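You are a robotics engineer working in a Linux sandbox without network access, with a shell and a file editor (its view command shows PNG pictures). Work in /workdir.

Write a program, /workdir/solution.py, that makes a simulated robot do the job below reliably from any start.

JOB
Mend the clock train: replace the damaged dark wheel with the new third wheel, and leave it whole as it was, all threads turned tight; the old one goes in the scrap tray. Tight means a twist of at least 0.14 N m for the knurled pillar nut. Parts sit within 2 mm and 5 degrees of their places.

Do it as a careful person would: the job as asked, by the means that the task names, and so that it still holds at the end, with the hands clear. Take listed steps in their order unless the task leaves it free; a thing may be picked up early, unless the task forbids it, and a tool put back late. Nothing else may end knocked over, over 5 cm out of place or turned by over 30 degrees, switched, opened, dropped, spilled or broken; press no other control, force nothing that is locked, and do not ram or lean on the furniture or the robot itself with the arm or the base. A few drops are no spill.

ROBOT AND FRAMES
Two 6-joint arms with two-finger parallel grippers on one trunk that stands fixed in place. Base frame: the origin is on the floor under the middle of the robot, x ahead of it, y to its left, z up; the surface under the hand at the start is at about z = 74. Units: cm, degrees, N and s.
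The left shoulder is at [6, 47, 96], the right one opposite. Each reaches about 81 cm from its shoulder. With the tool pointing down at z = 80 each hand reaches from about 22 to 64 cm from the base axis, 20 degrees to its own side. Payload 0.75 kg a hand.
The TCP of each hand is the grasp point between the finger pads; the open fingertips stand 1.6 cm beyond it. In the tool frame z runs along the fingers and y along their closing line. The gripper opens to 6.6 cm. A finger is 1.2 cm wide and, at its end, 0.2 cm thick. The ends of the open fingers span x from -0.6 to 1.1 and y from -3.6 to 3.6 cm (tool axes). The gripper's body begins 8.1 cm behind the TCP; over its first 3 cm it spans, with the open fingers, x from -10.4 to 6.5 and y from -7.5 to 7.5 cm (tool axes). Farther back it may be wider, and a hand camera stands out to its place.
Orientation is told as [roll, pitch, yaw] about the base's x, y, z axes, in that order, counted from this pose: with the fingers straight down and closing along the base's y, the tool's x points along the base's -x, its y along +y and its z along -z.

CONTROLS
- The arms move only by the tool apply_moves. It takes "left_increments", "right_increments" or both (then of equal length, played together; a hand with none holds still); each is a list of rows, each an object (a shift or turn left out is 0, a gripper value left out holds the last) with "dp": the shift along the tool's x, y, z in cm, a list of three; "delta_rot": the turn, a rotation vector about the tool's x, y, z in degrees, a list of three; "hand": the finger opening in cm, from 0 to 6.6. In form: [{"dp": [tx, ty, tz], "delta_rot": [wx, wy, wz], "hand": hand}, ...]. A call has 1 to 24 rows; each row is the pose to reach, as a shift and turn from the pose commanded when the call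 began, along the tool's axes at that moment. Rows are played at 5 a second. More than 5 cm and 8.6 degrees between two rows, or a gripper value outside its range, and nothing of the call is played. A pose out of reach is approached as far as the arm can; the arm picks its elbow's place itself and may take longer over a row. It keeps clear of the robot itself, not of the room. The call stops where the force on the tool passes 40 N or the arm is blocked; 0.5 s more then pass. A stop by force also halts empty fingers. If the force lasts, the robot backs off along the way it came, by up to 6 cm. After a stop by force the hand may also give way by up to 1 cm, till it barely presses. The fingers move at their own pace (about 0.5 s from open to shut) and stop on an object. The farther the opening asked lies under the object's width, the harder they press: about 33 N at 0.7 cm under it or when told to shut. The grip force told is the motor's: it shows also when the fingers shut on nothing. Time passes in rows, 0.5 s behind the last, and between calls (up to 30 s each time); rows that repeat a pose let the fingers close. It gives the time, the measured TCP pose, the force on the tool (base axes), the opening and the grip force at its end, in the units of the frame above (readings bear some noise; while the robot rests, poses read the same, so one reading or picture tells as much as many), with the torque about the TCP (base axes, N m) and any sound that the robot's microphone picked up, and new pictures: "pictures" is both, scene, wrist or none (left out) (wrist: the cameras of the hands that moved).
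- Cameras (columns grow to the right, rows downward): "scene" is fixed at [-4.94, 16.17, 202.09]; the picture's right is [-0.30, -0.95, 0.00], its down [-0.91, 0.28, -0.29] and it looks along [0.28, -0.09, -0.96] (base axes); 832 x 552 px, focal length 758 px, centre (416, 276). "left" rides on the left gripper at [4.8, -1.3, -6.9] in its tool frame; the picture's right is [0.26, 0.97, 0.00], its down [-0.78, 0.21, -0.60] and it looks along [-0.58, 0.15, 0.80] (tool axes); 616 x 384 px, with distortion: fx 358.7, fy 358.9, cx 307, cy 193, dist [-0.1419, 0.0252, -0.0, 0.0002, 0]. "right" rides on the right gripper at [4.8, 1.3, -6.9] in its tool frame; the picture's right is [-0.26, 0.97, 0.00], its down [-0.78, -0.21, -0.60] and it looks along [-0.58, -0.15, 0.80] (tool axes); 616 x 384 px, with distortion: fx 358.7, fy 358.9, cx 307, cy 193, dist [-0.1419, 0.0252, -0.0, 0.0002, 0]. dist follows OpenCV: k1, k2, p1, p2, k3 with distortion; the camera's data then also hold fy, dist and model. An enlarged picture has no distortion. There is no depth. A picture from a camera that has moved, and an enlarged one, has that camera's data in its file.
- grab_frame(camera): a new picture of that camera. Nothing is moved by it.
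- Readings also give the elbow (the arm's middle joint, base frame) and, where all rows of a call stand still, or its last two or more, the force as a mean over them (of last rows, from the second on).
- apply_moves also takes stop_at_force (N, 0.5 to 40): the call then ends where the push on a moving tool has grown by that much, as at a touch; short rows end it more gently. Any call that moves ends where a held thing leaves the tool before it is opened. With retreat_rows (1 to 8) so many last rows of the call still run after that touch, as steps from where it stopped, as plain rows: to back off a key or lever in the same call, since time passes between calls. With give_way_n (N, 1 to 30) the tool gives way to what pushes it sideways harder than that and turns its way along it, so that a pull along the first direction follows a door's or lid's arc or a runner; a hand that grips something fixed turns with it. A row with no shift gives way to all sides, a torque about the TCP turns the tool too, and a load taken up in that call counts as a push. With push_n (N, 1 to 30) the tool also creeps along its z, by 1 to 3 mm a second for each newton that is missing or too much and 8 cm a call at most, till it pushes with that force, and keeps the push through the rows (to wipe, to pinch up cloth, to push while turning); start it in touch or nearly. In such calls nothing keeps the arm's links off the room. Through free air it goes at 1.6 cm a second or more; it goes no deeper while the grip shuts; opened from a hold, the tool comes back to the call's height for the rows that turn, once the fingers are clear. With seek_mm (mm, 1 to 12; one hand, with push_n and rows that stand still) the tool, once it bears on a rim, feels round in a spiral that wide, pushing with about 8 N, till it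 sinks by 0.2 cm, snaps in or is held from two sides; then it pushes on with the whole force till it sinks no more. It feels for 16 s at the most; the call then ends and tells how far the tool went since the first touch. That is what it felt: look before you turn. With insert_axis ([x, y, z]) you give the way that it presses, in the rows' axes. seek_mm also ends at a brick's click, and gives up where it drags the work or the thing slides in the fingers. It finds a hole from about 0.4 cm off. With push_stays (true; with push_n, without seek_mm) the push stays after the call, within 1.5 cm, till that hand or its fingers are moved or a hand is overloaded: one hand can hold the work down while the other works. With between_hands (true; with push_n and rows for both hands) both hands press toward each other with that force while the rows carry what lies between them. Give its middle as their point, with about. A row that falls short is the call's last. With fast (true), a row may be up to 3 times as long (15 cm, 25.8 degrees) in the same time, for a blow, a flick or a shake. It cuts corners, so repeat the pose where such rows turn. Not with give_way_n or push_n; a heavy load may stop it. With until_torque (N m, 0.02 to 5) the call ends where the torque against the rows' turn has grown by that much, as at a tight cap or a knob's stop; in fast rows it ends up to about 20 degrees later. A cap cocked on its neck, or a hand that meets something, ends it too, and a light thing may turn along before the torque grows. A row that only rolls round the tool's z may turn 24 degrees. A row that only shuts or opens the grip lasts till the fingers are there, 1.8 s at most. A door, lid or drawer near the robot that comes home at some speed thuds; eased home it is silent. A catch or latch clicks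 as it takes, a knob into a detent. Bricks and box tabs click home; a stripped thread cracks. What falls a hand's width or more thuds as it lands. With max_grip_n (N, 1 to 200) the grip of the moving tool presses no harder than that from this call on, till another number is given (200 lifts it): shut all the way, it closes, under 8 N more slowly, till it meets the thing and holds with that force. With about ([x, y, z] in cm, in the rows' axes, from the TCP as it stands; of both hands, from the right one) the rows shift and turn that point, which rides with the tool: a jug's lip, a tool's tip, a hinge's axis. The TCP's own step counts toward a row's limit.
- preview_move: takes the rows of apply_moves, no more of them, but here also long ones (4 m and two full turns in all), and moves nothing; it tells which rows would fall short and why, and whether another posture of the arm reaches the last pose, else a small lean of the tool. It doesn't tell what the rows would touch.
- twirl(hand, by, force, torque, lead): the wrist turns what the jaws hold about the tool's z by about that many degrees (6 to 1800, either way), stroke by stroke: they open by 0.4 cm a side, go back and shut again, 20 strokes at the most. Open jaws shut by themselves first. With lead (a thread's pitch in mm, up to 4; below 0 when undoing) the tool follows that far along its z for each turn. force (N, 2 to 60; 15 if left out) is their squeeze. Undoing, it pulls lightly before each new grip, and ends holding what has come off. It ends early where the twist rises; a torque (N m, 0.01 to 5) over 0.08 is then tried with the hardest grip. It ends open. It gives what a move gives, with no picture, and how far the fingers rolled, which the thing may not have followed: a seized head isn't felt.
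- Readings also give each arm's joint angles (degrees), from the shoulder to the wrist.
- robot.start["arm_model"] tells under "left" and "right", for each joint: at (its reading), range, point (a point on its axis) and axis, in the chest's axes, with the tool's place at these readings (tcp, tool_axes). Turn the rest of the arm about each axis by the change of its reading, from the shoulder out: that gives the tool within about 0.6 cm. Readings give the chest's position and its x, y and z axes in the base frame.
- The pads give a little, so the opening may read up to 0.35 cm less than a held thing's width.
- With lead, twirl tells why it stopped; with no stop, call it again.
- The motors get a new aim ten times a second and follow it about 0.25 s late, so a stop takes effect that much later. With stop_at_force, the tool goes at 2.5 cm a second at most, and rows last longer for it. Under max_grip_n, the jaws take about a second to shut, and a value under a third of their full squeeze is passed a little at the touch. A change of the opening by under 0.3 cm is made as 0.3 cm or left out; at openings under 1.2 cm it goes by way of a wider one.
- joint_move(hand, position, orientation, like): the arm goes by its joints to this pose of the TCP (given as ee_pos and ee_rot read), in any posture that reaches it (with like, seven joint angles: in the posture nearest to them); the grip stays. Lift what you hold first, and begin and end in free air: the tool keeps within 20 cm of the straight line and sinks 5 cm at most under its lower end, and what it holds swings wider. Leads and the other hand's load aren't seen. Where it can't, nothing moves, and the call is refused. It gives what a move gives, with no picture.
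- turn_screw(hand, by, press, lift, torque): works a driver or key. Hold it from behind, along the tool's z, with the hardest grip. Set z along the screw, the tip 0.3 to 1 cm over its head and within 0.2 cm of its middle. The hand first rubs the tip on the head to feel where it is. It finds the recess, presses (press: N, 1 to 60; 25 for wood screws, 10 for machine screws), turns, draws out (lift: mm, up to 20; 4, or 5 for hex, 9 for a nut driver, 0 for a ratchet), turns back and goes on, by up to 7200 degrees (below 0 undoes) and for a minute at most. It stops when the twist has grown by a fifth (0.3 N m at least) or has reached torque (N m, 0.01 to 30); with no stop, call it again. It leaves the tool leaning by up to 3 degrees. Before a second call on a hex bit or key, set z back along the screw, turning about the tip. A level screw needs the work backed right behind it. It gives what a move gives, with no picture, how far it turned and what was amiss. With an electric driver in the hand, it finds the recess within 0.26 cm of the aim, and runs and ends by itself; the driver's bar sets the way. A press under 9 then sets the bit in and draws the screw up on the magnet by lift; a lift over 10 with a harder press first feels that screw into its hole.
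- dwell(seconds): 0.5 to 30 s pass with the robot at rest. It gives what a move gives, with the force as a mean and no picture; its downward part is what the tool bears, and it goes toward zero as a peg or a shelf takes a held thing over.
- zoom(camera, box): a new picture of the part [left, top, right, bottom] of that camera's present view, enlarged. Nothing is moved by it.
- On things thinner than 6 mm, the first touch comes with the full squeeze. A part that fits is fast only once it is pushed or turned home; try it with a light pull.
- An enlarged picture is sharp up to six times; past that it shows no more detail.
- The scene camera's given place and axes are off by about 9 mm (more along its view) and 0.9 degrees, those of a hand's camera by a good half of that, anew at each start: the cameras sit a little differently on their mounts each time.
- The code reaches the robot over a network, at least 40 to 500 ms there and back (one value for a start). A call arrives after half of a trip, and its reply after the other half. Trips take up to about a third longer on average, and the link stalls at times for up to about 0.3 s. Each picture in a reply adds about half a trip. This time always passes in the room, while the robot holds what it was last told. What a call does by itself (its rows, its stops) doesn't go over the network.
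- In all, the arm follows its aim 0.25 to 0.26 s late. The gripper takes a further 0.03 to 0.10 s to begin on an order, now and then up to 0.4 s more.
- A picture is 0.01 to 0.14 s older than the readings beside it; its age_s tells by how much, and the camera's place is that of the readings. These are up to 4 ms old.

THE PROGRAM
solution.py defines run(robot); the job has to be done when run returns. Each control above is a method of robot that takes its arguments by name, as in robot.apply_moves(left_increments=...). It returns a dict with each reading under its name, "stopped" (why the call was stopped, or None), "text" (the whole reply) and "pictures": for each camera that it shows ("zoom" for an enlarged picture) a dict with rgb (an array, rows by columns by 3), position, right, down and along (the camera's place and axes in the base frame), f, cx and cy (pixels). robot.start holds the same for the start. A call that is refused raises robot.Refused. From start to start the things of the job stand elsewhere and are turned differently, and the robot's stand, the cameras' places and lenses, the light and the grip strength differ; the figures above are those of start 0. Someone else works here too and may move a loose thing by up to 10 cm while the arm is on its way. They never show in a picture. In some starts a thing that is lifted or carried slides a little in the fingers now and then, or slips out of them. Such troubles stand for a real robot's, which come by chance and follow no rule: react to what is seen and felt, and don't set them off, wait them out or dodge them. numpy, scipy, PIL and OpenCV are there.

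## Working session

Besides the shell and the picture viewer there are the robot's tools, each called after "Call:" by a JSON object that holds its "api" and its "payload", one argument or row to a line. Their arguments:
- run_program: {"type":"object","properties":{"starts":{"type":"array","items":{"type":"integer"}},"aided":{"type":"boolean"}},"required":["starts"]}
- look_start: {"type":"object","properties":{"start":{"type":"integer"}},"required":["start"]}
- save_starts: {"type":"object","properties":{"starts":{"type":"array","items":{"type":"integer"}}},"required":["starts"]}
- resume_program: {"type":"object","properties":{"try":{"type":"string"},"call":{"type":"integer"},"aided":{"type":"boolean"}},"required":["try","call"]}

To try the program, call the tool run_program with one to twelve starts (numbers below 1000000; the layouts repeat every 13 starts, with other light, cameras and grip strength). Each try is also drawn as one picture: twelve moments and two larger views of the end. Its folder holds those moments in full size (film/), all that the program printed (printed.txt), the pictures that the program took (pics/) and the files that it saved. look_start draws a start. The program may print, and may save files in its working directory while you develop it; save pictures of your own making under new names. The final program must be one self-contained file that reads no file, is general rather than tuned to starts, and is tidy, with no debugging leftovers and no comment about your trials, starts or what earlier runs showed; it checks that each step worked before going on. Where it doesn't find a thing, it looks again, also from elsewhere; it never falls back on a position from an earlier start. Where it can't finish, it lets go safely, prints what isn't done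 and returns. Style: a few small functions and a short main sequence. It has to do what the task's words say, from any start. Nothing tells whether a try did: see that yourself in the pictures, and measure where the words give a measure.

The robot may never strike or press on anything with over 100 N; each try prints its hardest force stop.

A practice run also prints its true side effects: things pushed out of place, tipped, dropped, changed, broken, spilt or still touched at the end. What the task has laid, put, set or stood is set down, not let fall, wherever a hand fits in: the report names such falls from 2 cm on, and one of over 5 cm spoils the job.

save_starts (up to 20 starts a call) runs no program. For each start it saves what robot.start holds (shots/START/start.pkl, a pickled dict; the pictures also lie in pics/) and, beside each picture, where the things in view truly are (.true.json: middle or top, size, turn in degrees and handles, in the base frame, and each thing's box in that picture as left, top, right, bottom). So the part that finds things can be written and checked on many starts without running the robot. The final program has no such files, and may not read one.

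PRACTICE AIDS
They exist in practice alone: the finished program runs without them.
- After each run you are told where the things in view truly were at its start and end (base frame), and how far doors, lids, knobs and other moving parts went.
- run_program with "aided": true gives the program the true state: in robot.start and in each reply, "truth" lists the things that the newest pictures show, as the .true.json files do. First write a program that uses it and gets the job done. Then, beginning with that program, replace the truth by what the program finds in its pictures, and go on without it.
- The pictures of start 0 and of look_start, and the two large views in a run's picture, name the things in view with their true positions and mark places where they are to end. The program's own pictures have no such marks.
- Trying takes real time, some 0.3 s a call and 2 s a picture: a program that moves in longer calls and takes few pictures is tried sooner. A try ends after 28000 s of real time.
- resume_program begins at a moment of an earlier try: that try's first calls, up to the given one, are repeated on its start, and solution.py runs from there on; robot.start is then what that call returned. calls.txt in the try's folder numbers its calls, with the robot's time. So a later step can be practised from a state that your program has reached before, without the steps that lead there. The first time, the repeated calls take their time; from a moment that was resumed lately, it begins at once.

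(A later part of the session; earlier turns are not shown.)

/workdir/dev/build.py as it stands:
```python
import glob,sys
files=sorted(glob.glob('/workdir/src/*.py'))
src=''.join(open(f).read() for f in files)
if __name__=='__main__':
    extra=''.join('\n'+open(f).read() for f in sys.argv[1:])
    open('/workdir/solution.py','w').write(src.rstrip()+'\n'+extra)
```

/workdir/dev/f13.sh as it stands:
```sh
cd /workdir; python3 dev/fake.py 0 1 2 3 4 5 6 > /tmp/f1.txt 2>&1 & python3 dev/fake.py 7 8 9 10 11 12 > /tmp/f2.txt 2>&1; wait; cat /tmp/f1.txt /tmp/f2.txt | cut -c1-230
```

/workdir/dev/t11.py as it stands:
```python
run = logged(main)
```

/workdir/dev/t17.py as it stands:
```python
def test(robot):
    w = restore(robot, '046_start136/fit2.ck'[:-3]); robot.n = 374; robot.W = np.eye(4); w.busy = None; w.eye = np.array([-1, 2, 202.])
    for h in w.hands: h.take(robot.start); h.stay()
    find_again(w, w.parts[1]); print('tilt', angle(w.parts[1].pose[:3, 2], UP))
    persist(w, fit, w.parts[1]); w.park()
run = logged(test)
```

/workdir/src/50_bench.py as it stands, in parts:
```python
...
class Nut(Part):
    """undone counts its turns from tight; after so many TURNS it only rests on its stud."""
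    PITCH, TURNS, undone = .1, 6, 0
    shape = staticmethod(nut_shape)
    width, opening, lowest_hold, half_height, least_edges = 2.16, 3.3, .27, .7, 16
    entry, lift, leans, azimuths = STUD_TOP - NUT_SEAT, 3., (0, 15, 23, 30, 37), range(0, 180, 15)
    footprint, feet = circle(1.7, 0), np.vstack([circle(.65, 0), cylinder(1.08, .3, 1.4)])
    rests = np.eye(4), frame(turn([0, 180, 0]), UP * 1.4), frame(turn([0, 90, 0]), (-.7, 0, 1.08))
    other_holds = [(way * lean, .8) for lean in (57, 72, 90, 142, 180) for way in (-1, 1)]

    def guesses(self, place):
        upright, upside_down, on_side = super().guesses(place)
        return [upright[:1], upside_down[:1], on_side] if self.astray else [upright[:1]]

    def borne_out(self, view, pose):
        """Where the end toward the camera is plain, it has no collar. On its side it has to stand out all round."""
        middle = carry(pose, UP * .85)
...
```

```bash
cd /workdir; grep -v "settle\|stay\|^  sight" runs/049_start136/log.txt | cut -c1-170 | head -50
```

```text
  spot k1 first pillar nut True [51.13 18.23 74.83] az -0 tilt 0 sup 0.65 n 31 cpu 0.1
  spot k2 damaged wheel True [ 37.45 -18.52  75.81] az -1 tilt 62 sup 0.72 n 90 cpu 0.6
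  spot k3 second pillar nut True [ 49.11 -10.59  74.79] az -1 tilt 0 sup 0.62 n 29 cpu 0.1
tilt 179.97744552849244
== fit second pillar nut t 674.2 03:52
  rest r spare 1.25 [28.5  0.5 75.2] tool tilt 36 slack 18.8 cpu 0.2
  spot k5 second pillar nut True [ 48.95 -10.69  74.85] az -3 tilt 0 sup 0.88 n 58 cpu 0.1
  gauge False [0. 0. 0. 0. 0. 0.] at [ 0.13 -0.    0.79]  tilt 143.4 err(tool) [-1.39  1.82  1.5 ] tilt 147
  rest r spare 1.25 [28.5  0.5 75.2] tool tilt 36 slack 18.9 cpu 0.2
  spot k9 second pillar nut True [28.68  0.73 74.82] az -1 tilt 0 sup 0.75 n 45 cpu 0.1
  rest r spare 1.25 [28.5  0.5 75.2] tool tilt 36 slack 18.8 cpu 0.2
  spot k11 second pillar nut True [28.63  0.7  75.03] az -2 tilt 0 sup 0.86 n 57 cpu 0.1
  gauge False [0. 0. 0. 0. 0. 0.] at [ 0.4  -0.    0.65]  tilt 144.0 err(tool) [-1.6   1.78  1.28] tilt 144
  rest r spare 1.25 [28.5  0.5 75.2] tool tilt 37 slack 18.8 cpu 0.1
  spot k15 second pillar nut True [28.5   1.56 74.83] az -0 tilt 0 sup 0.69 n 44 cpu 0.1
  rest r spare 1.25 [28.5  0.5 75.2] tool tilt 36 slack 18.8 cpu 0.2
  spot k17 second pillar nut True [28.49  1.48 75.06] az -0 tilt 0 sup 0.84 n 56 cpu 0.1
  gauge False [0. 0. 0. 0. 0. 0.] at [ 0.35 -0.    0.72]  tilt 143.4 err(tool) [-1.38  1.69  1.3 ] tilt 144
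  rest r spare 1.25 [28.5  0.5 75.2] tool tilt 36 slack 18.7 cpu 0.2
  spot k21 second pillar nut True [28.82  1.24 74.81] az 1 tilt 0 sup 0.73 n 48 cpu 0.1
  rest r spare 1.25 [28.5  0.5 75.2] tool tilt 36 slack 18.8 cpu 0.2
  spot k23 second pillar nut True [28.8   1.16 75.3 ] az 179 tilt 180 sup 0.97 n 64 cpu 0.1
  gauge False [0. 0. 0. 0. 0. 0.] at [ 0.35 -0.    0.74]  tilt 143.8 err(tool) [-1.35  1.78  1.26] tilt 144
  rest r spare 1.25 [28.5  0.5 75.2] tool tilt 37 slack 18.9 cpu 0.2
  spot k27 second pillar nut True [28.52  1.04 74.85] az 1 tilt 0 sup 0.69 n 45 cpu 0.1
  rest r spare 1.25 [28.5  0.5 75.2] tool tilt 36 slack 18.8 cpu 0.2
  spot k29 second pillar nut True [28.47  0.92 75.09] az -0 tilt 0 sup 0.85 n 57 cpu 0.1
  gauge False [0. 0. 0. 0. 0. 0.] at [ 0.33 -0.    0.72]  tilt 143.6 err(tool) [-1.34  1.72  1.28] tilt 144
  rest r spare 1.25 [28.5  0.5 75.2] tool tilt 36 slack 18.7 cpu 0.1
  spot k33 second pillar nut True [28.48  1.02 74.84] az -1 tilt 0 sup 0.69 n 45 cpu 0.1
  rest r spare 1.25 [28.5  0.5 75.2] tool tilt 36 slack 18.8 cpu 0.2
  spot k35 second pillar nut True [28.43  0.88 75.13] az -2 tilt 0 sup 0.86 n 57 cpu 0.1
  gauge False [0. 0. 0. 0. 0. 0.] at [ 0.15 -0.    0.59]  tilt 143.7 err(tool) [-1.32  1.72  1.22] tilt 144
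  rest r spare 1.25 [28.5  0.5 75.2] tool tilt 36 slack 18.8 cpu 0.2
  spot k39 second pillar nut True [28.59  1.25 74.85] az 0 tilt 0 sup 0.65 n 43 cpu 0.1
  rest r spare 1.25 [28.5  0.5 75.2] tool tilt 36 slack 18.8 cpu 0.2
  spot k41 second pillar nut True [28.56  1.13 75.36] az 179 tilt 180 sup 0.95 n 63 cpu 0.1
  gauge False [0. 0. 0. 0. 0. 0.] at [ 0.36 -0.    0.76]  tilt 143.7 err(tool) [-1.32  1.71  1.22] tilt 144
  rest r spare 1.25 [28.5  0.5 75.2] tool tilt 36 slack 18.8 cpu 0.1
  spot k45 second pillar nut True [28.5   1.08 74.87] az -1 tilt 0 sup 0.66 n 42 cpu 0.1
Trying again: the second pillar nut could not be picked up.
  spot k46 first pillar nut True [51.13 18.23 74.82] az -0 tilt 0 sup 0.62 n 30 cpu 0.1
  spot k47 damaged wheel True [ 37.5  -18.53  75.78] az -1 tilt 61 sup 0.69 n 85 cpu 0.6
  spot k48 second pillar nut True [28.73  1.26 74.76] az -0 tilt 0 sup 0.94 n 45 cpu 0.1
  rest r spare 1.25 [28.5  0.5 75.2] tool tilt 36 slack 18.8 cpu 0.1
  spot k50 second pillar nut True [28.46  0.95 75.06] az -2 tilt 0 sup 0.82 n 55 cpu 0.1
  gauge False [0. 0. 0. 0. 0. 0.] at [ 0.29 -0.    0.74]  tilt 143.6 err(tool) [-1.27  1.77  1.21] tilt 144
  rest r spare 1.25 [28.5  0.5 75.2] tool tilt 36 slack 18.9 cpu 0.1
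  spot k54 second pillar nut True [28.48  1.24 74.88] az 0 tilt 0 sup 0.71 n 46 cpu 0.1
  rest r spare 1.25 [28.5  0.5 75.2] tool tilt 36 slack 18.8 cpu 0.1
```

```bash
cd /workdir && grep -v "settle\|stay\|^  sight" runs/049_start136/log.txt | cut -c1-150 | grep -n "spot.*second\|gauge\|pull\|touch\|tighten\|Trying" | tail -22; sed -i 's/for lean in (57, 72, 90, 142, 180) for way/for lean in (57, 72, 90, 142) for way/' src/50_bench.py; python3 dev/build.py dev/t_common.py dev/t17.py
```

```text
85:  spot k95 second pillar nut False [33.66  3.73 75.03] az 37 tilt 90 sup 0.15 n 5 cpu 0.1
86:  spot k97 second pillar nut False [34.84  4.03 74.98] az 8 tilt 90 sup 0.29 n 6 cpu 0.1
87:  spot k99 second pillar nut False [34.48 -0.22 75.05] az 23 tilt 90 sup 0.16 n 5 cpu 0.1
88:  spot k101 second pillar nut False [34.62  0.57 75.  ] az 22 tilt 90 sup 0.16 n 5 cpu 0.1
89:  spot k102 second pillar nut True [25.36 -5.93 74.8 ] az -1 tilt 0 sup 0.96 n 46 cpu 0.1
90:  spot k104 second pillar nut True [25.59 -6.15 74.92] az -0 tilt 0 sup 0.83 n 49 cpu 0.1
91:  spot k105 second pillar nut True [25.55 -5.87 74.78] az -1 tilt 0 sup 0.94 n 45 cpu 0.1
92:  spot k107 second pillar nut True [25.66 -6.23 74.98] az -0 tilt 0 sup 0.83 n 50 cpu 0.1
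93:  spot k108 second pillar nut True [25.69 -6.01 74.79] az -1 tilt 0 sup 0.90 n 43 cpu 0.1
94:  spot k110 second pillar nut True [26.14 -5.64 74.68] az -1 tilt 0 sup 0.77 n 47 cpu 0.1
95:  spot k111 second pillar nut True [28.23 -5.75 74.79] az -1 tilt 0 sup 0.83 n 40 cpu 0.1
97:  spot k113 second pillar nut True [27.98 -5.91 75.27] az -0 tilt 0 sup 0.84 n 56 cpu 0.1
98:  gauge True [-0.01  0.02  0.   -0.   -0.   -0.  ] at [0.18 0.02 1.79]  tilt 0.5 err(tool) [-0.25  2.93 -0.03] tilt 1
100:  spot k117 second pillar nut True [ 49.2  -14.62  75.18] az -1 tilt 0 sup 0.91 n 62 cpu 0.1
101:  spot k119 second pillar nut True [ 49.16 -14.55  75.2 ] az -1 tilt 0 sup 0.96 n 65 cpu 0.1
102:  gauge True [-0.01  0.02  0.   -0.   -0.   -0.  ] at [0.2  0.02 1.75]  tilt 0.4 err(tool) [0.52 2.84 0.08] tilt 0
104:  gauge True [-0.  0.  0. -0.  0.  0.] at [0.2  0.02 1.75]  tilt 0.2 err(tool) [-0.01  2.72 -0.05] tilt 0
105:  gauge True [0. 0. 0. 0. 0. 0.] at [0.2  0.02 1.75]  tilt 0.3 err(tool) [-0.01  2.8  -0.03] tilt 0
107:   >> the right tool went since the first touch: [0.23, 0.2, -0.38] | stopped in row 2 (right hand): it sank and bears again, or is held from two side
108:   touch [-0.27  0.09  0.88] end [0.03 0.04 0.5 ] dt 10.6 stopped True F [-0.4  0.4 -0.2] err(tool) [ 0.02  2.75 -0.1 ] tilt 0
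110:   pull False ['0.02/-12N', '-0.00/1N']
121:   tighten True 0.24 T [ 0.08 -0.13 -0.02] axial -0.02 (38.5, -4.7, 82.7, 97.0, 0) (38.5, -4.7, 82.7, 95.0, 0)
```

Call:
{"api": "resume_program", "payload": {
  "try": "046_start136",
  "call": 374,
  "aided": true
}}

```text
start 136: the program ran to its end; ended at 872 s after 108 calls; force stops 0; side effects: none; picture: runs/050_start136/film.png
truly, at the start (base frame, cm): spring barrel middle [38.5, 8.2, 78.9], turned -90.0 degrees; centre wheel middle [38.5, 4.5, 78.9], turned -90.0 degrees; third wheel middle [47.5, 6.8, 75.7], turned -34.0 degrees; escape wheel middle [38.5, -1.6, 78.9], turned -90.0 degrees; train bridge middle [38.5, 4.0, 81.8], turned -90.0 degrees; knurled pillar nut middle [38.5, 12.7, 82.7], turned -90.0 degrees; knurled pillar nut middle [38.5, -4.7, 82.7], turned -90.0 degrees; damaged dark wheel middle [38.5, 1.2, 78.9], turned -90.0 degrees; scrap top [35.5, -16.5, 74.4], turned -90.0 degrees; scrap tray middle [35.5, -16.5, 75.2], turned -90.0 degrees; wheel block middle [36.0, 23.0, 75.0], turned -90.0 degrees; sweep hand middle [25.5, 43.5, 76.1], turned -90.0 degrees
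truly, at the end (base frame, cm): spring barrel middle [38.5, 8.2, 78.9], turned -90.0 degrees; centre wheel middle [38.5, 4.5, 78.9], turned -90.0 degrees; third wheel middle [38.5, 1.2, 78.9], turned 32.0 degrees; escape wheel middle [38.5, -1.6, 78.9], turned -103.0 degrees; train bridge middle [38.5, 4.0, 81.8], turned -90.0 degrees; knurled pillar nut middle [49.1, 20.4, 74.7], turned -16.0 degrees; knurled pillar nut middle [38.5, -4.7, 82.7], turned 40.0 degrees; damaged dark wheel middle [35.5, -16.5, 76.1], turned -131.0 degrees; scrap top [35.5, -16.5, 74.4], turned -90.0 degrees; glazed clock bezel middle [42.0, 54.5, 74.7], turned -90.0 degrees; long clock hand middle [25.9, 49.0, 76.0], turned -90.0 degrees; hour stud middle [27.9, 59.8, 76.1], turned -90.0 degrees; short clock hand middle [25.0, 54.5, 76.0], turned -90.0 degrees; sweep hand middle [25.5, 43.5, 76.1], turned -90.0 degrees; hands board middle [25.7, 53.0, 75.0], turned -90.0 degrees; hour stud middle [23.5, 59.8, 76.1], turned -90.0 degrees
```

```bash
cd /workdir; grep -v "settle\|stay\|^  sight" runs/050_start136/log.txt | cut -c1-150 | head -40
```

```text
  spot k1 first pillar nut True [51.13 18.23 74.83] az -0 tilt 0 sup 0.65 n 31 cpu 0.1
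  spot k2 damaged wheel True [ 37.45 -18.52  75.81] az -1 tilt 62 sup 0.72 n 90 cpu 0.5
  spot k3 second pillar nut True [ 49.11 -10.59  74.79] az -1 tilt 0 sup 0.62 n 29 cpu 0.1
tilt 179.97744552849244
== fit second pillar nut t 674.2 04:15
  rest r spare 0 [ 27.   -14.5   75.23] tool tilt 36 slack 9.5 cpu 0.2
  spot k5 second pillar nut True [ 49.22 -11.28  74.62] az -0 tilt 0 sup 0.63 n 34 cpu 0.1
  gauge False [0. 0. 0. 0. 0. 0.] at [-0.2  -0.    0.91]  tilt 105.5 err(tool) [-1.26  2.38 -0.58] tilt 106
  rest r spare 1.25 [30.    5.   75.23] tool tilt 36 slack 15.8 cpu 0.2
  spot k9 second pillar nut True [30.21  5.03 75.42] az -113 tilt 90 sup 1.00 n 28 cpu 0.1
  rest l spare 1.25 None  cpu 0.4
  rest r spare 1.25 [28.5  15.5  75.11] tool tilt 36 slack 5.7 cpu 0.2
  spot k11 second pillar nut True [29.97  5.08 75.72] az -131 tilt 90 sup 0.60 n 30 cpu 0.1
  rest l spare 1.25 None  cpu 0.3
  rest r spare 1.25 [28.5   0.5  75.11] tool tilt 36 slack 18.5 cpu 0.1
  spot k13 second pillar nut True [30.14  5.62 74.58] az -97 tilt 90 sup 0.64 n 28 cpu 0.1
  gauge False [0. 0. 0. 0. 0. 0.] at [1.   0.   0.91]  tilt 53.7 err(tool) [-1.36  1.76  1.3 ] tilt 54
  rest r spare 1.25 [28.5   0.5  75.11] tool tilt 36 slack 18.5 cpu 0.1
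  spot k17 second pillar nut True [28.73 -0.77 75.27] az -0 tilt 0 sup 0.82 n 47 cpu 0.1
  spot k19 second pillar nut True [28.9  -0.4  75.13] az -1 tilt 0 sup 0.93 n 62 cpu 0.1
  gauge True [ 0. -0.  0. -0.  0. -0.] at [ 0.17 -0.    1.79]  tilt 0.2 err(tool) [-0.72  2.59  0.03] tilt 0
CHECKPOINT held1 call 438 t 767.2
  gauge True [-0.02  0.02 -0.01  0.    0.    0.  ] at [0.14 0.02 1.78]  tilt 0.6 err(tool) [-0.06  2.79 -0.07] tilt 0
  gauge True [ 0.  0.  0.  0. -0. -0.] at [0.14 0.02 1.78]  tilt 0.3 err(tool) [-0.04  2.76 -0.06] tilt 0
 SEEK from [-0.25  0.03  0.98] F [0.  0.  0.9] lag [ 0.3  -0.33 -0.43]
   >> the right tool went since the first touch: [0.11, 0.12, -0.35] | stopped in row 2 (right hand): it sank and bears again, or is held from two sid
   touch [-0.18  0.02  0.86] end [-0.02  0.01  0.51] dt 7.6 stopped True F [-0.1  0.9 -1. ] err(tool) [-0.11  2.79 -0.08] tilt 0
   stroke t 785.8 undone 5.57 J3 66 [ 0.13 -0.01  0.19] [ 0.02 -0.01  0.12] F [-1.   0.1  1.5] Tz 0.04 2.03 32.6 0.04>0.01
   pull False ['0.02/-15N', '0.01/2N']
   stroke t 797.6 undone 4.68 J3 66 [ 0.    0.02 -0.03] [ 0.04  0.   -0.09] F [ 1.3  1.7 -0.4] Tz 0.1 2.09 19.2 -0.01>-0.00
   stroke t 806.8 undone 3.79 J3 66 [ 0.08  0.06 -0.04] [ 0.08  0.   -0.1 ] F [2.1 1.6 0.9] Tz 0.04 2.09 19.5 -0.00>0.00
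   stroke t 815.9 undone 2.90 J3 66 [-0.04 -0.02 -0.02] [-0.03 -0.   -0.06] F [3.  4.1 3.2] Tz 0.08 2.06 19.7 0.00>0.00
   stroke t 825.4 undone 2.01 J3 66 [0.   0.05 0.15] [0.08 0.   0.02] F [ 0.6  1.5 -0.2] Tz 0.05 2.09 19.6 -0.01>-0.00
   stroke t 835.2 undone 1.13 J3 67 [-0.04 -0.02  0.04] [-0.02  0.    0.01] F [3.7 2.8 3.4] Tz 0.08 2.06 18.2 -0.00>-0.00
   stroke t 844.6 undone 0.24 J3 67 [-0.02 -0.    0.07] [-0.    0.    0.02] F [3.5 5.  0.4] Tz 0.05 2.06 19.5 -0.00>-0.00
   >> stopped in row 12 (right hand): the torque grew by the amount asked
   stroke t 854.5 undone -0.38 J3 66 [-0.09  0.13  0.17] [ 0.05 -0.03  0.27] F [1.4 3.4 0.2] Tz 0.13 2.06 18.1 0.07>0.03
   >> stopped in row 11 (right hand): the torque grew by the amount asked
   stroke t 863.2 undone -0.43 J3 65 [ 0.02 -0.18 -0.13] [ 0.   -0.01 -0.12] F [ 0.6  0.5 -0.3] Tz 0.05 2.03 32.8 0.00>0.01
   tighten True 0.24 T [ 0.15 -0.02  0.05] axial 0.05 (38.5, -4.7, 82.7, 48.0, 0) (38.5, -4.7, 82.7, 40.0, 0)
```

```bash
cd /workdir; python3 dev/build.py dev/t_common.py dev/t11.py && bash dev/f13.sh 2>&1 | cut -c1-60; python3 dev/fake.py t11 141 | cut -c1-100 | tail -2;  python3 dev/fake.py t11 518 | cut -c1-100 | tail -2; python3 dev/build.py dev/t_common.py dev/t11.py
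```

```text
0 sim 636 calls 272 cpu 16 l85(-24,-12,-142) r91(16,-12,148)
1 sim 604 calls 256 cpu 15 l85(-17,10,-144) r90(16,10,-166) 
2 sim 784 calls 354 cpu 13 r172(-2,-13,-34) r84(17,-15,-136)
3 sim 740 calls 334 cpu 11 r157(-4,-13,-40) r85(16,9,-168) r
4 sim 606 calls 257 cpu 14 l84(-16,9,-131) r89(17,-9,-152) l
5 sim 590 calls 254 cpu 13 l86(-18,10,-150) r91(17,-12,156) 
6 sim 605 calls 256 cpu 14 l85(-19,11,-159) r90(17,10,-168) 
7 sim 707 calls 300 cpu 14 r144(13,-10,-68) r84(20,-10,-150)
8 sim 755 calls 318 cpu 14 r143(-10,-12,-54) r85(16,-14,178)
9 sim 734 calls 311 cpu 13 r158(15,-9,-65) r84(21,-8,-153) r
10 sim 775 calls 352 cpu 12 r173(-3,-13,-36) r84(17,-14,-139
11 sim 655 calls 271 cpu 15 l83(-17,-14,-116) r90(17,9,178) 
12 sim 622 calls 269 cpu 14 l85(-21,10,-144) r91(22,9,133) l
Traceback (most recent call last):
  File "/workdir/dev/fake.py", line 73, in <module>
    Workshop=W; w,f=load(s); Workshop=lambda r:w; out=[]; t=time.time()
                    ~~~~^^^
  File "/workdir/dev/fake.py", line 57, in load
    r=('014' if s==2 else '015')+f'_start{s}'; w,new=loadck(r+'/found'); m=w.movement
                                                     ~~~~~~^^^^^^^^^^^^
  File "<string>", line 39, in loadck
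FileNotFoundError: [Errno 2] No such file or directory: '/workdir/runs/015_start141/found.ck'
Traceback (most recent call last):
  File "/workdir/dev/fake.py", line 73, in <module>
    Workshop=W; w,f=load(s); Workshop=lambda r:w; out=[]; t=time.time()
                    ~~~~^^^
  File "/workdir/dev/fake.py", line 57, in load
    r=('014' if s==2 else '015')+f'_start{s}'; w,new=loadck(r+'/found'); m=w.movement
                                                     ~~~~~~^^^^^^^^^^^^
  File "<string>", line 39, in loadck
FileNotFoundError: [Errno 2] No such file or directory: '/workdir/runs/015_start518/found.ck'
```

Call:
{"api": "run_program", "payload": {
  "starts": [141,518,148,149,150,151,152,153,154,155,156,157],
  "aided": true
}}

```text
start 141: the program ran to its end; ended at 867 s after 424 calls; force stops 0; side effects: none; picture: runs/051_start141/film.png
truly, at the start (base frame, cm): spring barrel middle [38.5, 8.2, 78.9], turned -90.0 degrees; centre wheel middle [38.5, 4.5, 78.9], turned -90.0 degrees; third wheel middle [43.9, 7.4, 76.9], turned 176.0 degrees; escape wheel middle [38.5, -1.6, 78.9], turned -90.0 degrees; train bridge middle [38.5, 4.0, 81.8], turned -90.0 degrees; knurled pillar nut middle [38.5, 12.7, 82.7], turned -90.0 degrees; knurled pillar nut middle [38.5, -4.7, 82.7], turned -90.0 degrees; damaged dark wheel middle [38.5, 1.3, 78.9], turned -90.0 degrees; scrap top [35.5, -16.5, 74.4], turned -90.0 degrees; scrap tray middle [35.5, -16.5, 75.2], turned -90.0 degrees; wheel block middle [36.0, 23.0, 75.0], turned -90.0 degrees; leaflet middle [62.0, 15.7, 87.3], turned -85.0 degrees
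truly, at the end (base frame, cm): spring barrel middle [38.5, 8.2, 78.9], turned -90.0 degrees; centre wheel middle [38.5, 4.5, 78.9], turned -90.0 degrees; third wheel middle [38.5, 1.3, 78.9], turned -34.0 degrees; escape wheel middle [38.5, -1.6, 78.9], turned -167.0 degrees; train bridge middle [38.5, 4.0, 81.8], turned -90.0 degrees; knurled pillar nut middle [38.5, 12.7, 82.7], turned -31.0 degrees; knurled pillar nut middle [38.5, -4.7, 82.7], turned -30.0 degrees; glazed clock bezel middle [42.0, 54.5, 74.7], turned -90.0 degrees; long clock hand middle [25.8, 49.0, 76.0], turned -90.0 degrees; hour stud middle [27.9, 59.8, 76.1], turned -90.0 degrees; sweep hand middle [25.5, 43.5, 76.1], turned -90.0 degrees; short clock hand middle [24.9, 54.5, 76.0], turned -90.0 degrees; hands board middle [25.7, 53.0, 75.0], turned -90.0 degrees; hour stud middle [23.5, 59.8, 76.1], turned -90.0 degrees; wheel block middle [36.0, 23.0, 75.0], turned -90.0 degrees; wooden clock case middle [42.8, 73.5, 75.1], turned -90.0 degrees

start 518: the program ran to its end; ended at 1646 s after 1051 calls; force stops 0; side effects: none; picture: runs/051_start518/film.png
truly, at the start (base frame, cm): spring barrel middle [38.5, 8.2, 78.9], turned -90.0 degrees; centre wheel middle [38.5, 4.5, 78.9], turned -90.0 degrees; third wheel middle [43.9, 7.3, 76.9], turned 176.0 degrees; escape wheel middle [38.5, -1.6, 78.9], turned -90.0 degrees; train bridge middle [38.5, 4.0, 81.8], turned -90.0 degrees; knurled pillar nut middle [38.5, 12.7, 82.7], turned -90.0 degrees; knurled pillar nut middle [38.5, -4.7, 82.7], turned -90.0 degrees; damaged dark wheel middle [38.5, 1.2, 78.9], turned -90.0 degrees; scrap top [35.5, -16.5, 74.4], turned -90.0 degrees; scrap tray middle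 [35.5, -16.5, 75.2], turned -90.0 degrees; wheel block middle [36.0, 23.0, 75.0], turned -90.0 degrees; leaflet middle [62.0, 15.7, 87.3], turned -85.0 degrees
truly, at the end (base frame, cm): spring barrel middle [38.5, 8.2, 78.9], turned -90.0 degrees; centre wheel middle [38.5, 4.5, 78.9], turned -90.0 degrees; third wheel middle [38.5, 1.3, 78.9], turned -36.0 degrees; escape wheel middle [38.5, -1.6, 78.9], turned -115.0 degrees; train bridge middle [38.5, 4.0, 81.8], turned -90.0 degrees; knurled pillar nut middle [38.5, 12.7, 82.7], turned -124.0 degrees; knurled pillar nut middle [38.5, -4.7, 82.7], turned -29.0 degrees; damaged dark wheel middle [35.2, -16.5, 76.1], turned -130.0 degrees; scrap top [35.5, -16.5, 74.4], turned -90.0 degrees; glazed clock bezel middle [42.0, 54.5, 74.7], turned -90.0 degrees; long clock hand middle [25.9, 49.0, 76.0], turned -90.0 degrees; sweep hand middle [25.5, 43.5, 76.1], turned -90.0 degrees; hands board middle [25.7, 53.0, 75.0], turned -90.0 degrees; wheel block middle [36.0, 23.0, 75.0], turned -90.0 degrees; leaflet middle [66.4, 73.5, 87.3], turned -90.0 degrees; leaflet middle [62.0, 15.7, 87.3], turned -85.0 degrees
Trying again: the train bridge slipped out of the fingers.

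start 148: the program ran to its end; ended at 1270 s after 618 calls; force stops 0; side effects: none; picture: runs/051_start148/film.png
truly, at the start (base frame, cm): spring barrel middle [38.5, -1.8, 78.9], turned -90.0 degrees; centre wheel middle [38.5, -5.5, 78.9], turned -90.0 degrees; third wheel middle [33.7, 23.4, 75.7], turned 78.0 degrees; escape wheel middle [38.5, -11.6, 78.9], turned -90.0 degrees; train bridge middle [38.5, -6.0, 81.8], turned -90.0 degrees; knurled pillar nut middle [38.5, 2.7, 82.7], turned -90.0 degrees; knurled pillar nut middle [38.5, -14.7, 82.7], turned -90.0 degrees; damaged dark wheel middle [38.5, -8.7, 78.9], turned -90.0 degrees; scrap top [35.5, -26.5, 74.4], turned -90.0 degrees; wheel block middle [36.0, 13.0, 75.0], turned -90.0 degrees; scrap tray middle [35.5, -26.5, 75.2], turned -90.0 degrees; sweep hand middle [25.5, 33.5, 76.1], turned -90.0 degrees; long clock hand middle [25.8, 39.0, 76.0], turned -90.0 degrees; leaflet middle [65.5, -8.2, 87.3], turned -99.0 degrees
truly, at the end (base frame, cm): spring barrel middle [38.5, -1.8, 78.9], turned -90.0 degrees; centre wheel middle [38.5, -5.5, 78.9], turned -90.0 degrees; third wheel middle [38.5, -8.8, 78.9], turned 37.0 degrees; escape wheel middle [38.5, -11.6, 78.9], turned -117.0 degrees; train bridge middle [38.5, -6.0, 81.8], turned -90.0 degrees; knurled pillar nut middle [38.5, 2.7, 82.7], turned -132.0 degrees; knurled pillar nut middle [38.5, -14.7, 82.7], turned -44.0 degrees; damaged dark wheel middle [31.7, -27.6, 76.1], turned -66.0 degrees; scrap top [35.5, -26.5, 74.4], turned -90.0 degrees; glazed clock bezel middle [42.0, 44.5, 74.7], turned -90.0 degrees; leaflet middle [66.3, 63.5, 87.3], turned -90.0 degrees; hour stud middle [27.9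, 49.8, 76.1], turned -90.0 degrees; wooden clock case middle [42.8, 63.5, 75.1], turned -90.0 degrees; short clock hand middle [24.9, 44.5, 76.0], turned -90.0 degrees; hour stud middle [23.5, 49.8, 76.1], turned -90.0 degrees; long clock hand middle [25.8, 39.0, 76.0], turned -90.0 degrees
Trying again: the first pillar nut slipped out of the fingers.
 Trying again: the train bridge slipped out of the fingers.
 Trying again: the new wheel slipped out of the fingers.
 Trying again: the second pillar nut slipped out of the fingers.

start 149: the program ran to its end; ended at 1692 s after 1314 calls; force stops 0; side effects: none; picture: runs/051_start149/film.png
truly, at the start (base frame, cm): spring barrel middle [38.5, 8.2, 78.9], turned -90.0 degrees; centre wheel middle [38.5, 4.5, 78.9], turned -90.0 degrees; third wheel middle [47.5, 6.8, 75.7], turned -34.0 degrees; escape wheel middle [38.5, -1.6, 78.9], turned -90.0 degrees; train bridge middle [38.5, 4.0, 81.8], turned -90.0 degrees; knurled pillar nut middle [38.5, 12.7, 82.7], turned -90.0 degrees; knurled pillar nut middle [38.5, -4.7, 82.7], turned -90.0 degrees; damaged dark wheel middle [38.5, 1.2, 78.9], turned -90.0 degrees; scrap top [35.5, -16.5, 74.4], turned -90.0 degrees; scrap tray middle [35.5, -16.5, 75.2], turned -90.0 degrees; wheel block middle [36.0, 23.0, 75.0], turned -90.0 degrees; leaflet middle [67.4, 8.0, 87.3], turned -86.0 degrees
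truly, at the end (base frame, cm): spring barrel middle [38.5, 8.2, 78.9], turned -90.0 degrees; centre wheel middle [38.5, 4.5, 78.9], turned -90.0 degrees; third wheel middle [38.5, 1.3, 78.9], turned 30.0 degrees; escape wheel middle [38.5, -1.6, 78.9], turned 137.0 degrees; train bridge middle [38.5, 4.0, 81.8], turned -90.0 degrees; knurled pillar nut middle [38.5, 12.7, 82.7], turned -22.0 degrees; knurled pillar nut middle [38.5, -4.7, 82.7], turned -22.0 degrees; damaged dark wheel middle [35.5, -16.3, 76.1], turned -132.0 degrees; scrap top [35.5, -16.5, 74.4], turned -90.0 degrees; glazed clock bezel middle [42.0, 54.5, 74.7], turned -90.0 degrees; long clock hand middle [25.9, 49.0, 76.0], turned -90.0 degrees; sweep hand middle [25.5, 43.5, 76.1], turned -90.0 degrees; hour stud middle [27.9, 59.8, 76.1], turned -90.0 degrees; short clock hand middle [25.0, 54.5, 76.0], turned -90.0 degrees; hands board middle [25.7, 53.0, 75.0], turned -90.0 degrees; hour stud middle [23.5, 59.8, 76.1], turned -90.0 degrees
Trying again: the escape wheel does not go into its place.

start 150: the program ran to its end; ended at 814 s after 418 calls; force stops 0; side effects: none; picture: runs/051_start150/film.png
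truly, at the start (base frame, cm): spring barrel middle [50.7, -10.8, 78.9], turned -135.0 degrees; centre wheel middle [48.1, -13.5, 78.9], turned -135.0 degrees; third wheel middle [42.4, -2.3, 75.7], turned -130.0 degrees; escape wheel middle [43.8, -17.7, 78.9], turned -135.0 degrees; train bridge middle [47.7, -13.8, 81.8], turned -135.0 degrees; knurled pillar nut middle [53.9, -7.6, 82.7], turned -135.0 degrees; knurled pillar nut middle [41.6, -19.9, 82.7], turned -135.0 degrees; damaged dark wheel middle [45.8, -15.7, 78.9], turned -135.0 degrees; scrap top [36.9, -27.3, 74.4], turned 47.0 degrees; scrap tray middle [36.9, -27.3, 75.2], turned 47.0 degrees; leaflet middle [73.3, -25.6, 87.3], turned -136.0 degrees; wheel block middle [59.4, 1.4, 75.0], turned -135.0 degrees
truly, at the end (base frame, cm): spring barrel middle [50.7, -10.8, 78.9], turned -135.0 degrees; centre wheel middle [48.1, -13.5, 78.9], turned -135.0 degrees; third wheel middle [45.8, -15.7, 78.9], turned 25.0 degrees; escape wheel middle [43.8, -17.7, 78.9], turned 151.0 degrees; train bridge middle [47.8, -13.8, 81.8], turned -135.0 degrees; knurled pillar nut middle [53.9, -7.6, 82.7], turned -146.0 degrees; knurled pillar nut middle [41.6, -19.9, 82.7], turned -90.0 degrees; damaged dark wheel middle [37.4, -27.0, 76.1], turned 127.0 degrees; scrap top [36.9, -27.3, 74.4], turned 47.0 degrees; scrap tray middle [36.9, -27.3, 75.2], turned 47.0 degrees

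start 151: the program ran to its end; ended at 882 s after 431 calls; force stops 0; side effects: none; picture: runs/051_start151/film.png
truly, at the start (base frame, cm): spring barrel middle [50.7, -10.8, 78.9], turned -135.0 degrees; centre wheel middle [48.1, -13.5, 78.9], turned -135.0 degrees; third wheel middle [32.9, -16.9, 75.7], turned -64.0 degrees; escape wheel middle [43.8, -17.7, 78.9], turned -135.0 degrees; train bridge middle [47.7, -13.8, 81.8], turned -135.0 degrees; knurled pillar nut middle [53.9, -7.6, 82.7], turned -135.0 degrees; knurled pillar nut middle [41.6, -19.9, 82.7], turned -135.0 degrees; damaged dark wheel middle [45.8, -15.7, 78.9], turned -135.0 degrees; scrap top [31.1, -26.2, 74.4], turned -135.0 degrees; leaflet middle [59.1, -30.3, 87.3], turned -133.0 degrees; scrap tray middle [31.1, -26.2, 75.2], turned -135.0 degrees; wheel block middle [59.4, 1.4, 75.0], turned -135.0 degrees
truly, at the end (base frame, cm): spring barrel middle [50.7, -10.8, 78.9], turned -135.0 degrees; centre wheel middle [48.1, -13.5, 78.9], turned -135.0 degrees; third wheel middle [45.8, -15.7, 78.9], turned 123.0 degrees; escape wheel middle [43.8, -17.7, 78.9], turned 176.0 degrees; train bridge middle [47.7, -13.8, 81.8], turned -135.0 degrees; knurled pillar nut middle [53.9, -7.6, 82.7], turned -180.0 degrees; knurled pillar nut middle [41.6, -19.9, 82.7], turned -95.0 degrees; damaged dark wheel middle [28.8, -27.9, 76.2], turned -124.0 degrees; scrap top [31.0, -26.2, 74.4], turned -134.0 degrees; leaflet middle [59.1, -30.3, 87.3], turned -133.0 degrees; scrap tray middle [31.0, -26.2, 75.2], turned -134.0 degrees

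start 152: the program ran to its end; ended at 1008 s after 526 calls; force stops 0; side effects: none; picture: runs/051_start152/film.png
truly, at the start (base frame, cm): spring barrel middle [50.7, -10.8, 78.9], turned -135.0 degrees; centre wheel middle [48.1, -13.5, 78.9], turned -135.0 degrees; third wheel middle [38.3, -9.0, 75.7], turned -97.0 degrees; escape wheel middle [43.8, -17.7, 78.9], turned -135.0 degrees; train bridge middle [47.7, -13.8, 81.8], turned -135.0 degrees; knurled pillar nut middle [53.9, -7.6, 82.7], turned -135.0 degrees; knurled pillar nut middle [41.6, -19.9, 82.7], turned -135.0 degrees; damaged dark wheel middle [45.8, -15.7, 78.9], turned -135.0 degrees; scrap top [36.3, -27.9, 74.4], turned 133.0 degrees; scrap tray middle [36.3, -27.9, 75.2], turned 133.0 degrees; leaflet middle [73.2, -24.6, 87.3], turned -150.0 degrees; wheel block middle [59.4, 1.4, 75.0], turned -135.0 degrees
truly, at the end (base frame, cm): spring barrel middle [50.7, -10.8, 78.9], turned -135.0 degrees; centre wheel middle [48.1, -13.5, 78.9], turned -135.0 degrees; third wheel middle [45.8, -15.7, 78.9], turned -18.0 degrees; escape wheel middle [43.8, -17.7, 78.9], turned -169.0 degrees; train bridge middle [47.8, -13.8, 81.8], turned -135.0 degrees; knurled pillar nut middle [53.9, -7.6, 82.7], turned 101.0 degrees; knurled pillar nut middle [41.6, -19.9, 82.7], turned -84.0 degrees; damaged dark wheel middle [36.5, -27.9, 76.1], turned 135.0 degrees; scrap top [36.3, -27.9, 74.4], turned 133.0 degrees; scrap tray middle [36.3, -27.9, 75.2], turned 133.0 degrees

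start 153: the program ran to its end; ended at 1088 s after 613 calls; force stops 0; side effects: none; picture: runs/051_start153/film.png
truly, at the start (base frame, cm): spring barrel middle [54.2, -7.3, 78.9], turned -135.0 degrees; centre wheel middle [51.6, -9.9, 78.9], turned -135.0 degrees; third wheel middle [51.5, 0.7, 75.8], turned 143.0 degrees; escape wheel middle [47.3, -14.2, 78.9], turned -135.0 degrees; train bridge middle [51.3, -10.3, 81.8], turned -135.0 degrees; knurled pillar nut middle [57.4, -4.1, 82.7], turned -135.0 degrees; knurled pillar nut middle [45.1, -16.4, 82.7], turned -135.0 degrees; damaged dark wheel middle [49.3, -12.2, 78.9], turned -135.0 degrees; scrap top [34.6, -22.6, 74.4], turned -135.0 degrees; scrap tray middle [34.6, -22.6, 75.2], turned -135.0 degrees; leaflet middle [70.8, -20.6, 87.3], turned -127.0 degrees
truly, at the end (base frame, cm): spring barrel middle [54.2, -7.3, 78.9], turned -135.0 degrees; centre wheel middle [51.6, -9.9, 78.9], turned -135.0 degrees; third wheel middle [49.3, -12.2, 78.9], turned 126.0 degrees; escape wheel middle [47.3, -14.2, 78.9], turned -146.0 degrees; train bridge middle [51.3, -10.2, 81.8], turned -135.0 degrees; knurled pillar nut middle [57.4, -4.1, 82.7], turned -117.0 degrees; knurled pillar nut middle [45.1, -16.4, 82.7], turned -90.0 degrees; damaged dark wheel middle [34.9, -22.6, 76.1], turned -90.0 degrees; scrap top [34.6, -22.6, 74.4], turned -135.0 degrees; scrap tray middle [34.6, -22.6, 75.2], turned -135.0 degrees

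start 154: the program ran to its end; ended at 777 s after 404 calls; force stops 0; side effects: none; picture: runs/051_start154/film.png
truly, at the start (base frame, cm): spring barrel middle [38.5, 8.2, 78.9], turned -90.0 degrees; centre wheel middle [38.5, 4.5, 78.9], turned -90.0 degrees; third wheel middle [43.9, 7.3, 76.9], turned 176.0 degrees; escape wheel middle [38.5, -1.6, 78.9], turned -90.0 degrees; train bridge middle [38.5, 4.0, 81.8], turned -90.0 degrees; knurled pillar nut middle [38.5, 12.7, 82.7], turned -90.0 degrees; knurled pillar nut middle [38.5, -4.7, 82.7], turned -90.0 degrees; damaged dark wheel middle [38.5, 1.2, 78.9], turned -90.0 degrees; scrap top [35.5, -16.5, 74.4], turned -90.0 degrees; scrap tray middle [35.5, -16.5, 75.2], turned -90.0 degrees; wheel block middle [36.0, 23.0, 75.0], turned -90.0 degrees; leaflet middle [62.0, 15.7, 87.3], turned -85.0 degrees; sweep hand middle [25.5, 43.5, 76.1], turned -90.0 degrees
truly, at the end (base frame, cm): spring barrel middle [38.5, 8.2, 78.9], turned -90.0 degrees; centre wheel middle [38.5, 4.5, 78.9], turned -90.0 degrees; third wheel middle [38.5, 1.2, 78.9], turned -55.0 degrees; escape wheel middle [38.5, -1.6, 78.9], turned -117.0 degrees; train bridge middle [38.5, 4.0, 81.8], turned -90.0 degrees; knurled pillar nut middle [38.5, 12.7, 82.7], turned -28.0 degrees; knurled pillar nut middle [38.5, -4.7, 82.7], turned -40.0 degrees; damaged dark wheel middle [35.4, -16.4, 76.1], turned -133.0 degrees; scrap top [35.5, -16.5, 74.4], turned -90.0 degrees; glazed clock bezel middle [42.0, 54.5, 74.7], turned -90.0 degrees; long clock hand middle [25.9, 49.0, 76.0], turned -90.0 degrees; sweep hand middle [25.5, 43.5, 76.1], turned -90.0 degrees; hour stud middle [27.9, 59.8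, 76.1], turned -90.0 degrees; short clock hand middle [25.0, 54.5, 76.0], turned -90.0 degrees; hands board middle [25.7, 53.0, 75.0], turned -90.0 degrees; hour stud middle [23.5, 59.8, 76.1], turned -90.0 degrees

start 155: the program ran to its end; ended at 979 s after 457 calls; force stops 0; side effects: none; picture: runs/051_start155/film.png
truly, at the start (base frame, cm): spring barrel middle [38.5, 8.2, 78.9], turned -90.0 degrees; centre wheel middle [38.5, 4.5, 78.9], turned -90.0 degrees; third wheel middle [48.9, 17.0, 75.7], turned 48.0 degrees; escape wheel middle [38.5, -1.6, 78.9], turned -90.0 degrees; train bridge middle [38.5, 4.0, 81.8], turned -90.0 degrees; knurled pillar nut middle [38.5, 12.7, 82.7], turned -90.0 degrees; knurled pillar nut middle [38.5, -4.7, 82.7], turned -90.0 degrees; damaged dark wheel middle [38.5, 1.2, 78.9], turned -90.0 degrees; scrap top [35.5, -16.5, 74.4], turned -90.0 degrees; scrap tray middle [35.5, -16.5, 75.2], turned -90.0 degrees; wheel block middle [36.0, 23.0, 75.0], turned -90.0 degrees; leaflet middle [65.9, 5.2, 87.3], turned -97.0 degrees; sweep hand middle [25.5, 43.5, 76.1], turned -90.0 degrees
truly, at the end (base frame, cm): spring barrel middle [38.5, 8.2, 78.9], turned -90.0 degrees; centre wheel middle [38.5, 4.5, 78.9], turned -90.0 degrees; third wheel middle [38.5, 1.2, 78.9], turned -42.0 degrees; escape wheel middle [38.5, -1.6, 78.9], turned -116.0 degrees; train bridge middle [38.5, 4.0, 81.8], turned -90.0 degrees; knurled pillar nut middle [38.5, 12.7, 82.7], turned -16.0 degrees; knurled pillar nut middle [38.5, -4.7, 82.7], turned -2.0 degrees; damaged dark wheel middle [35.4, -16.4, 76.1], turned -116.0 degrees; scrap top [35.5, -16.5, 74.4], turned -90.0 degrees; glazed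 clock bezel middle [42.0, 54.5, 74.7], turned -90.0 degrees; long clock hand middle [25.9, 49.0, 76.0], turned -90.0 degrees; hour stud middle [27.9, 59.8, 76.1], turned -90.0 degrees; sweep hand middle [25.5, 43.5, 76.1], turned -90.0 degrees; short clock hand middle [25.0, 54.5, 76.0], turned -90.0 degrees; hands board middle [25.7, 53.0, 75.0], turned -90.0 degrees; hour stud middle [23.5, 59.8, 76.1], turned -90.0 degrees
truly, parts that move: light switch rocker turns from -7 (shut) to 7 (open) degrees: 7 at the start, 7 to 7 on the way, 7 at the end

start 156: the program ran to its end; ended at 1098 s after 661 calls; force stops 0; side effects: none; picture: runs/051_start156/film.png
truly, at the start (base frame, cm): spring barrel middle [38.5, 8.2, 78.9], turned -90.0 degrees; centre wheel middle [38.5, 4.5, 78.9], turned -90.0 degrees; third wheel middle [30.8, 17.0, 75.7], turned 88.0 degrees; escape wheel middle [38.5, -1.6, 78.9], turned -90.0 degrees; train bridge middle [38.5, 4.0, 81.8], turned -90.0 degrees; knurled pillar nut middle [38.5, 12.7, 82.7], turned -90.0 degrees; knurled pillar nut middle [38.5, -4.7, 82.7], turned -90.0 degrees; damaged dark wheel middle [38.5, 1.3, 78.9], turned -90.0 degrees; scrap top [35.5, -16.5, 74.4], turned -90.0 degrees; scrap tray middle [35.5, -16.5, 75.2], turned -90.0 degrees; wheel block middle [36.0, 23.0, 75.0], turned -90.0 degrees; leaflet middle [60.8, 6.8, 87.3], turned -101.0 degrees; sweep hand middle [25.5, 43.5, 76.1], turned -90.0 degrees; long clock hand middle [25.8, 49.0, 76.0], turned -90.0 degrees
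truly, at the end (base frame, cm): spring barrel middle [38.5, 8.2, 78.9], turned -90.0 degrees; centre wheel middle [38.5, 4.5, 78.9], turned -91.0 degrees; third wheel middle [38.5, 1.3, 78.9], turned -29.0 degrees; escape wheel middle [38.5, -1.6, 78.9], turned -52.0 degrees; train bridge middle [38.5, 4.0, 81.8], turned -90.0 degrees; knurled pillar nut middle [38.5, 12.7, 82.7], turned -26.0 degrees; knurled pillar nut middle [38.5, -4.7, 82.7], turned -65.0 degrees; damaged dark wheel middle [35.8, -16.3, 76.1], turned 169.0 degrees; scrap top [35.5, -16.5, 74.4], turned -90.0 degrees; glazed clock bezel middle [42.0, 54.5, 74.7], turned -90.0 degrees; hands board middle [25.7, 53.0, 75.0], turned -90.0 degrees; wheel block middle [36.0, 23.0, 75.0], turned -90.0 degrees; leaflet middle [66.3, 73.5, 87.3], turned -90.0 degrees
Trying again: the train bridge slipped out of the fingers.
 Trying again: the first pillar nut slipped out of the fingers.

start 157: the program ran to its end; ended at 795 s after 384 calls; force stops 0; side effects: none; picture: runs/051_start157/film.png
truly, at the start (base frame, cm): spring barrel middle [38.5, 8.2, 78.9], turned -90.0 degrees; centre wheel middle [38.5, 4.5, 78.9], turned -90.0 degrees; third wheel middle [46.3, -2.5, 75.8], turned 167.0 degrees; escape wheel middle [38.5, -1.6, 78.9], turned -90.0 degrees; train bridge middle [38.5, 4.0, 81.8], turned -90.0 degrees; knurled pillar nut middle [38.5, 12.7, 82.7], turned -90.0 degrees; knurled pillar nut middle [38.5, -4.7, 82.7], turned -90.0 degrees; damaged dark wheel middle [38.5, 1.3, 78.9], turned -90.0 degrees; scrap top [35.5, -16.5, 74.4], turned -90.0 degrees; scrap tray middle [35.5, -16.5, 75.2], turned -90.0 degrees; wheel block middle [36.0, 23.0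, 75.0], turned -90.0 degrees; leaflet middle [68.1, 7.6, 87.3], turned -86.0 degrees; sweep hand middle [25.5, 43.5, 76.1], turned -90.0 degrees
truly, at the end (base frame, cm): spring barrel middle [38.5, 8.2, 78.9], turned -90.0 degrees; centre wheel middle [38.5, 4.5, 78.9], turned -90.0 degrees; third wheel middle [38.5, 1.3, 78.9], turned -94.0 degrees; escape wheel middle [38.5, -1.6, 78.9], turned -46.0 degrees; train bridge middle [38.5, 4.0, 81.8], turned -90.0 degrees; knurled pillar nut middle [38.5, 12.7, 82.7], turned -42.0 degrees; knurled pillar nut middle [38.5, -4.7, 82.7], turned -71.0 degrees; damaged dark wheel middle [35.6, -16.6, 76.1], turned -120.0 degrees; scrap top [35.5, -16.5, 74.4], turned -90.0 degrees; glazed clock bezel middle [42.0, 54.5, 74.7], turned -90.0 degrees; long clock hand middle [25.8, 49.0, 76.0], turned -90.0 degrees; sweep hand middle [25.5, 43.5, 76.1], turned -90.0 degrees; hands board middle [25.7, 53.0, 75.0], turned -90.0 degrees; leaflet middle [66.3, 73.5, 87.3], turned -90.0 degrees; wheel block middle [36.0, 23.0, 75.0], turned -90.0 degrees
```

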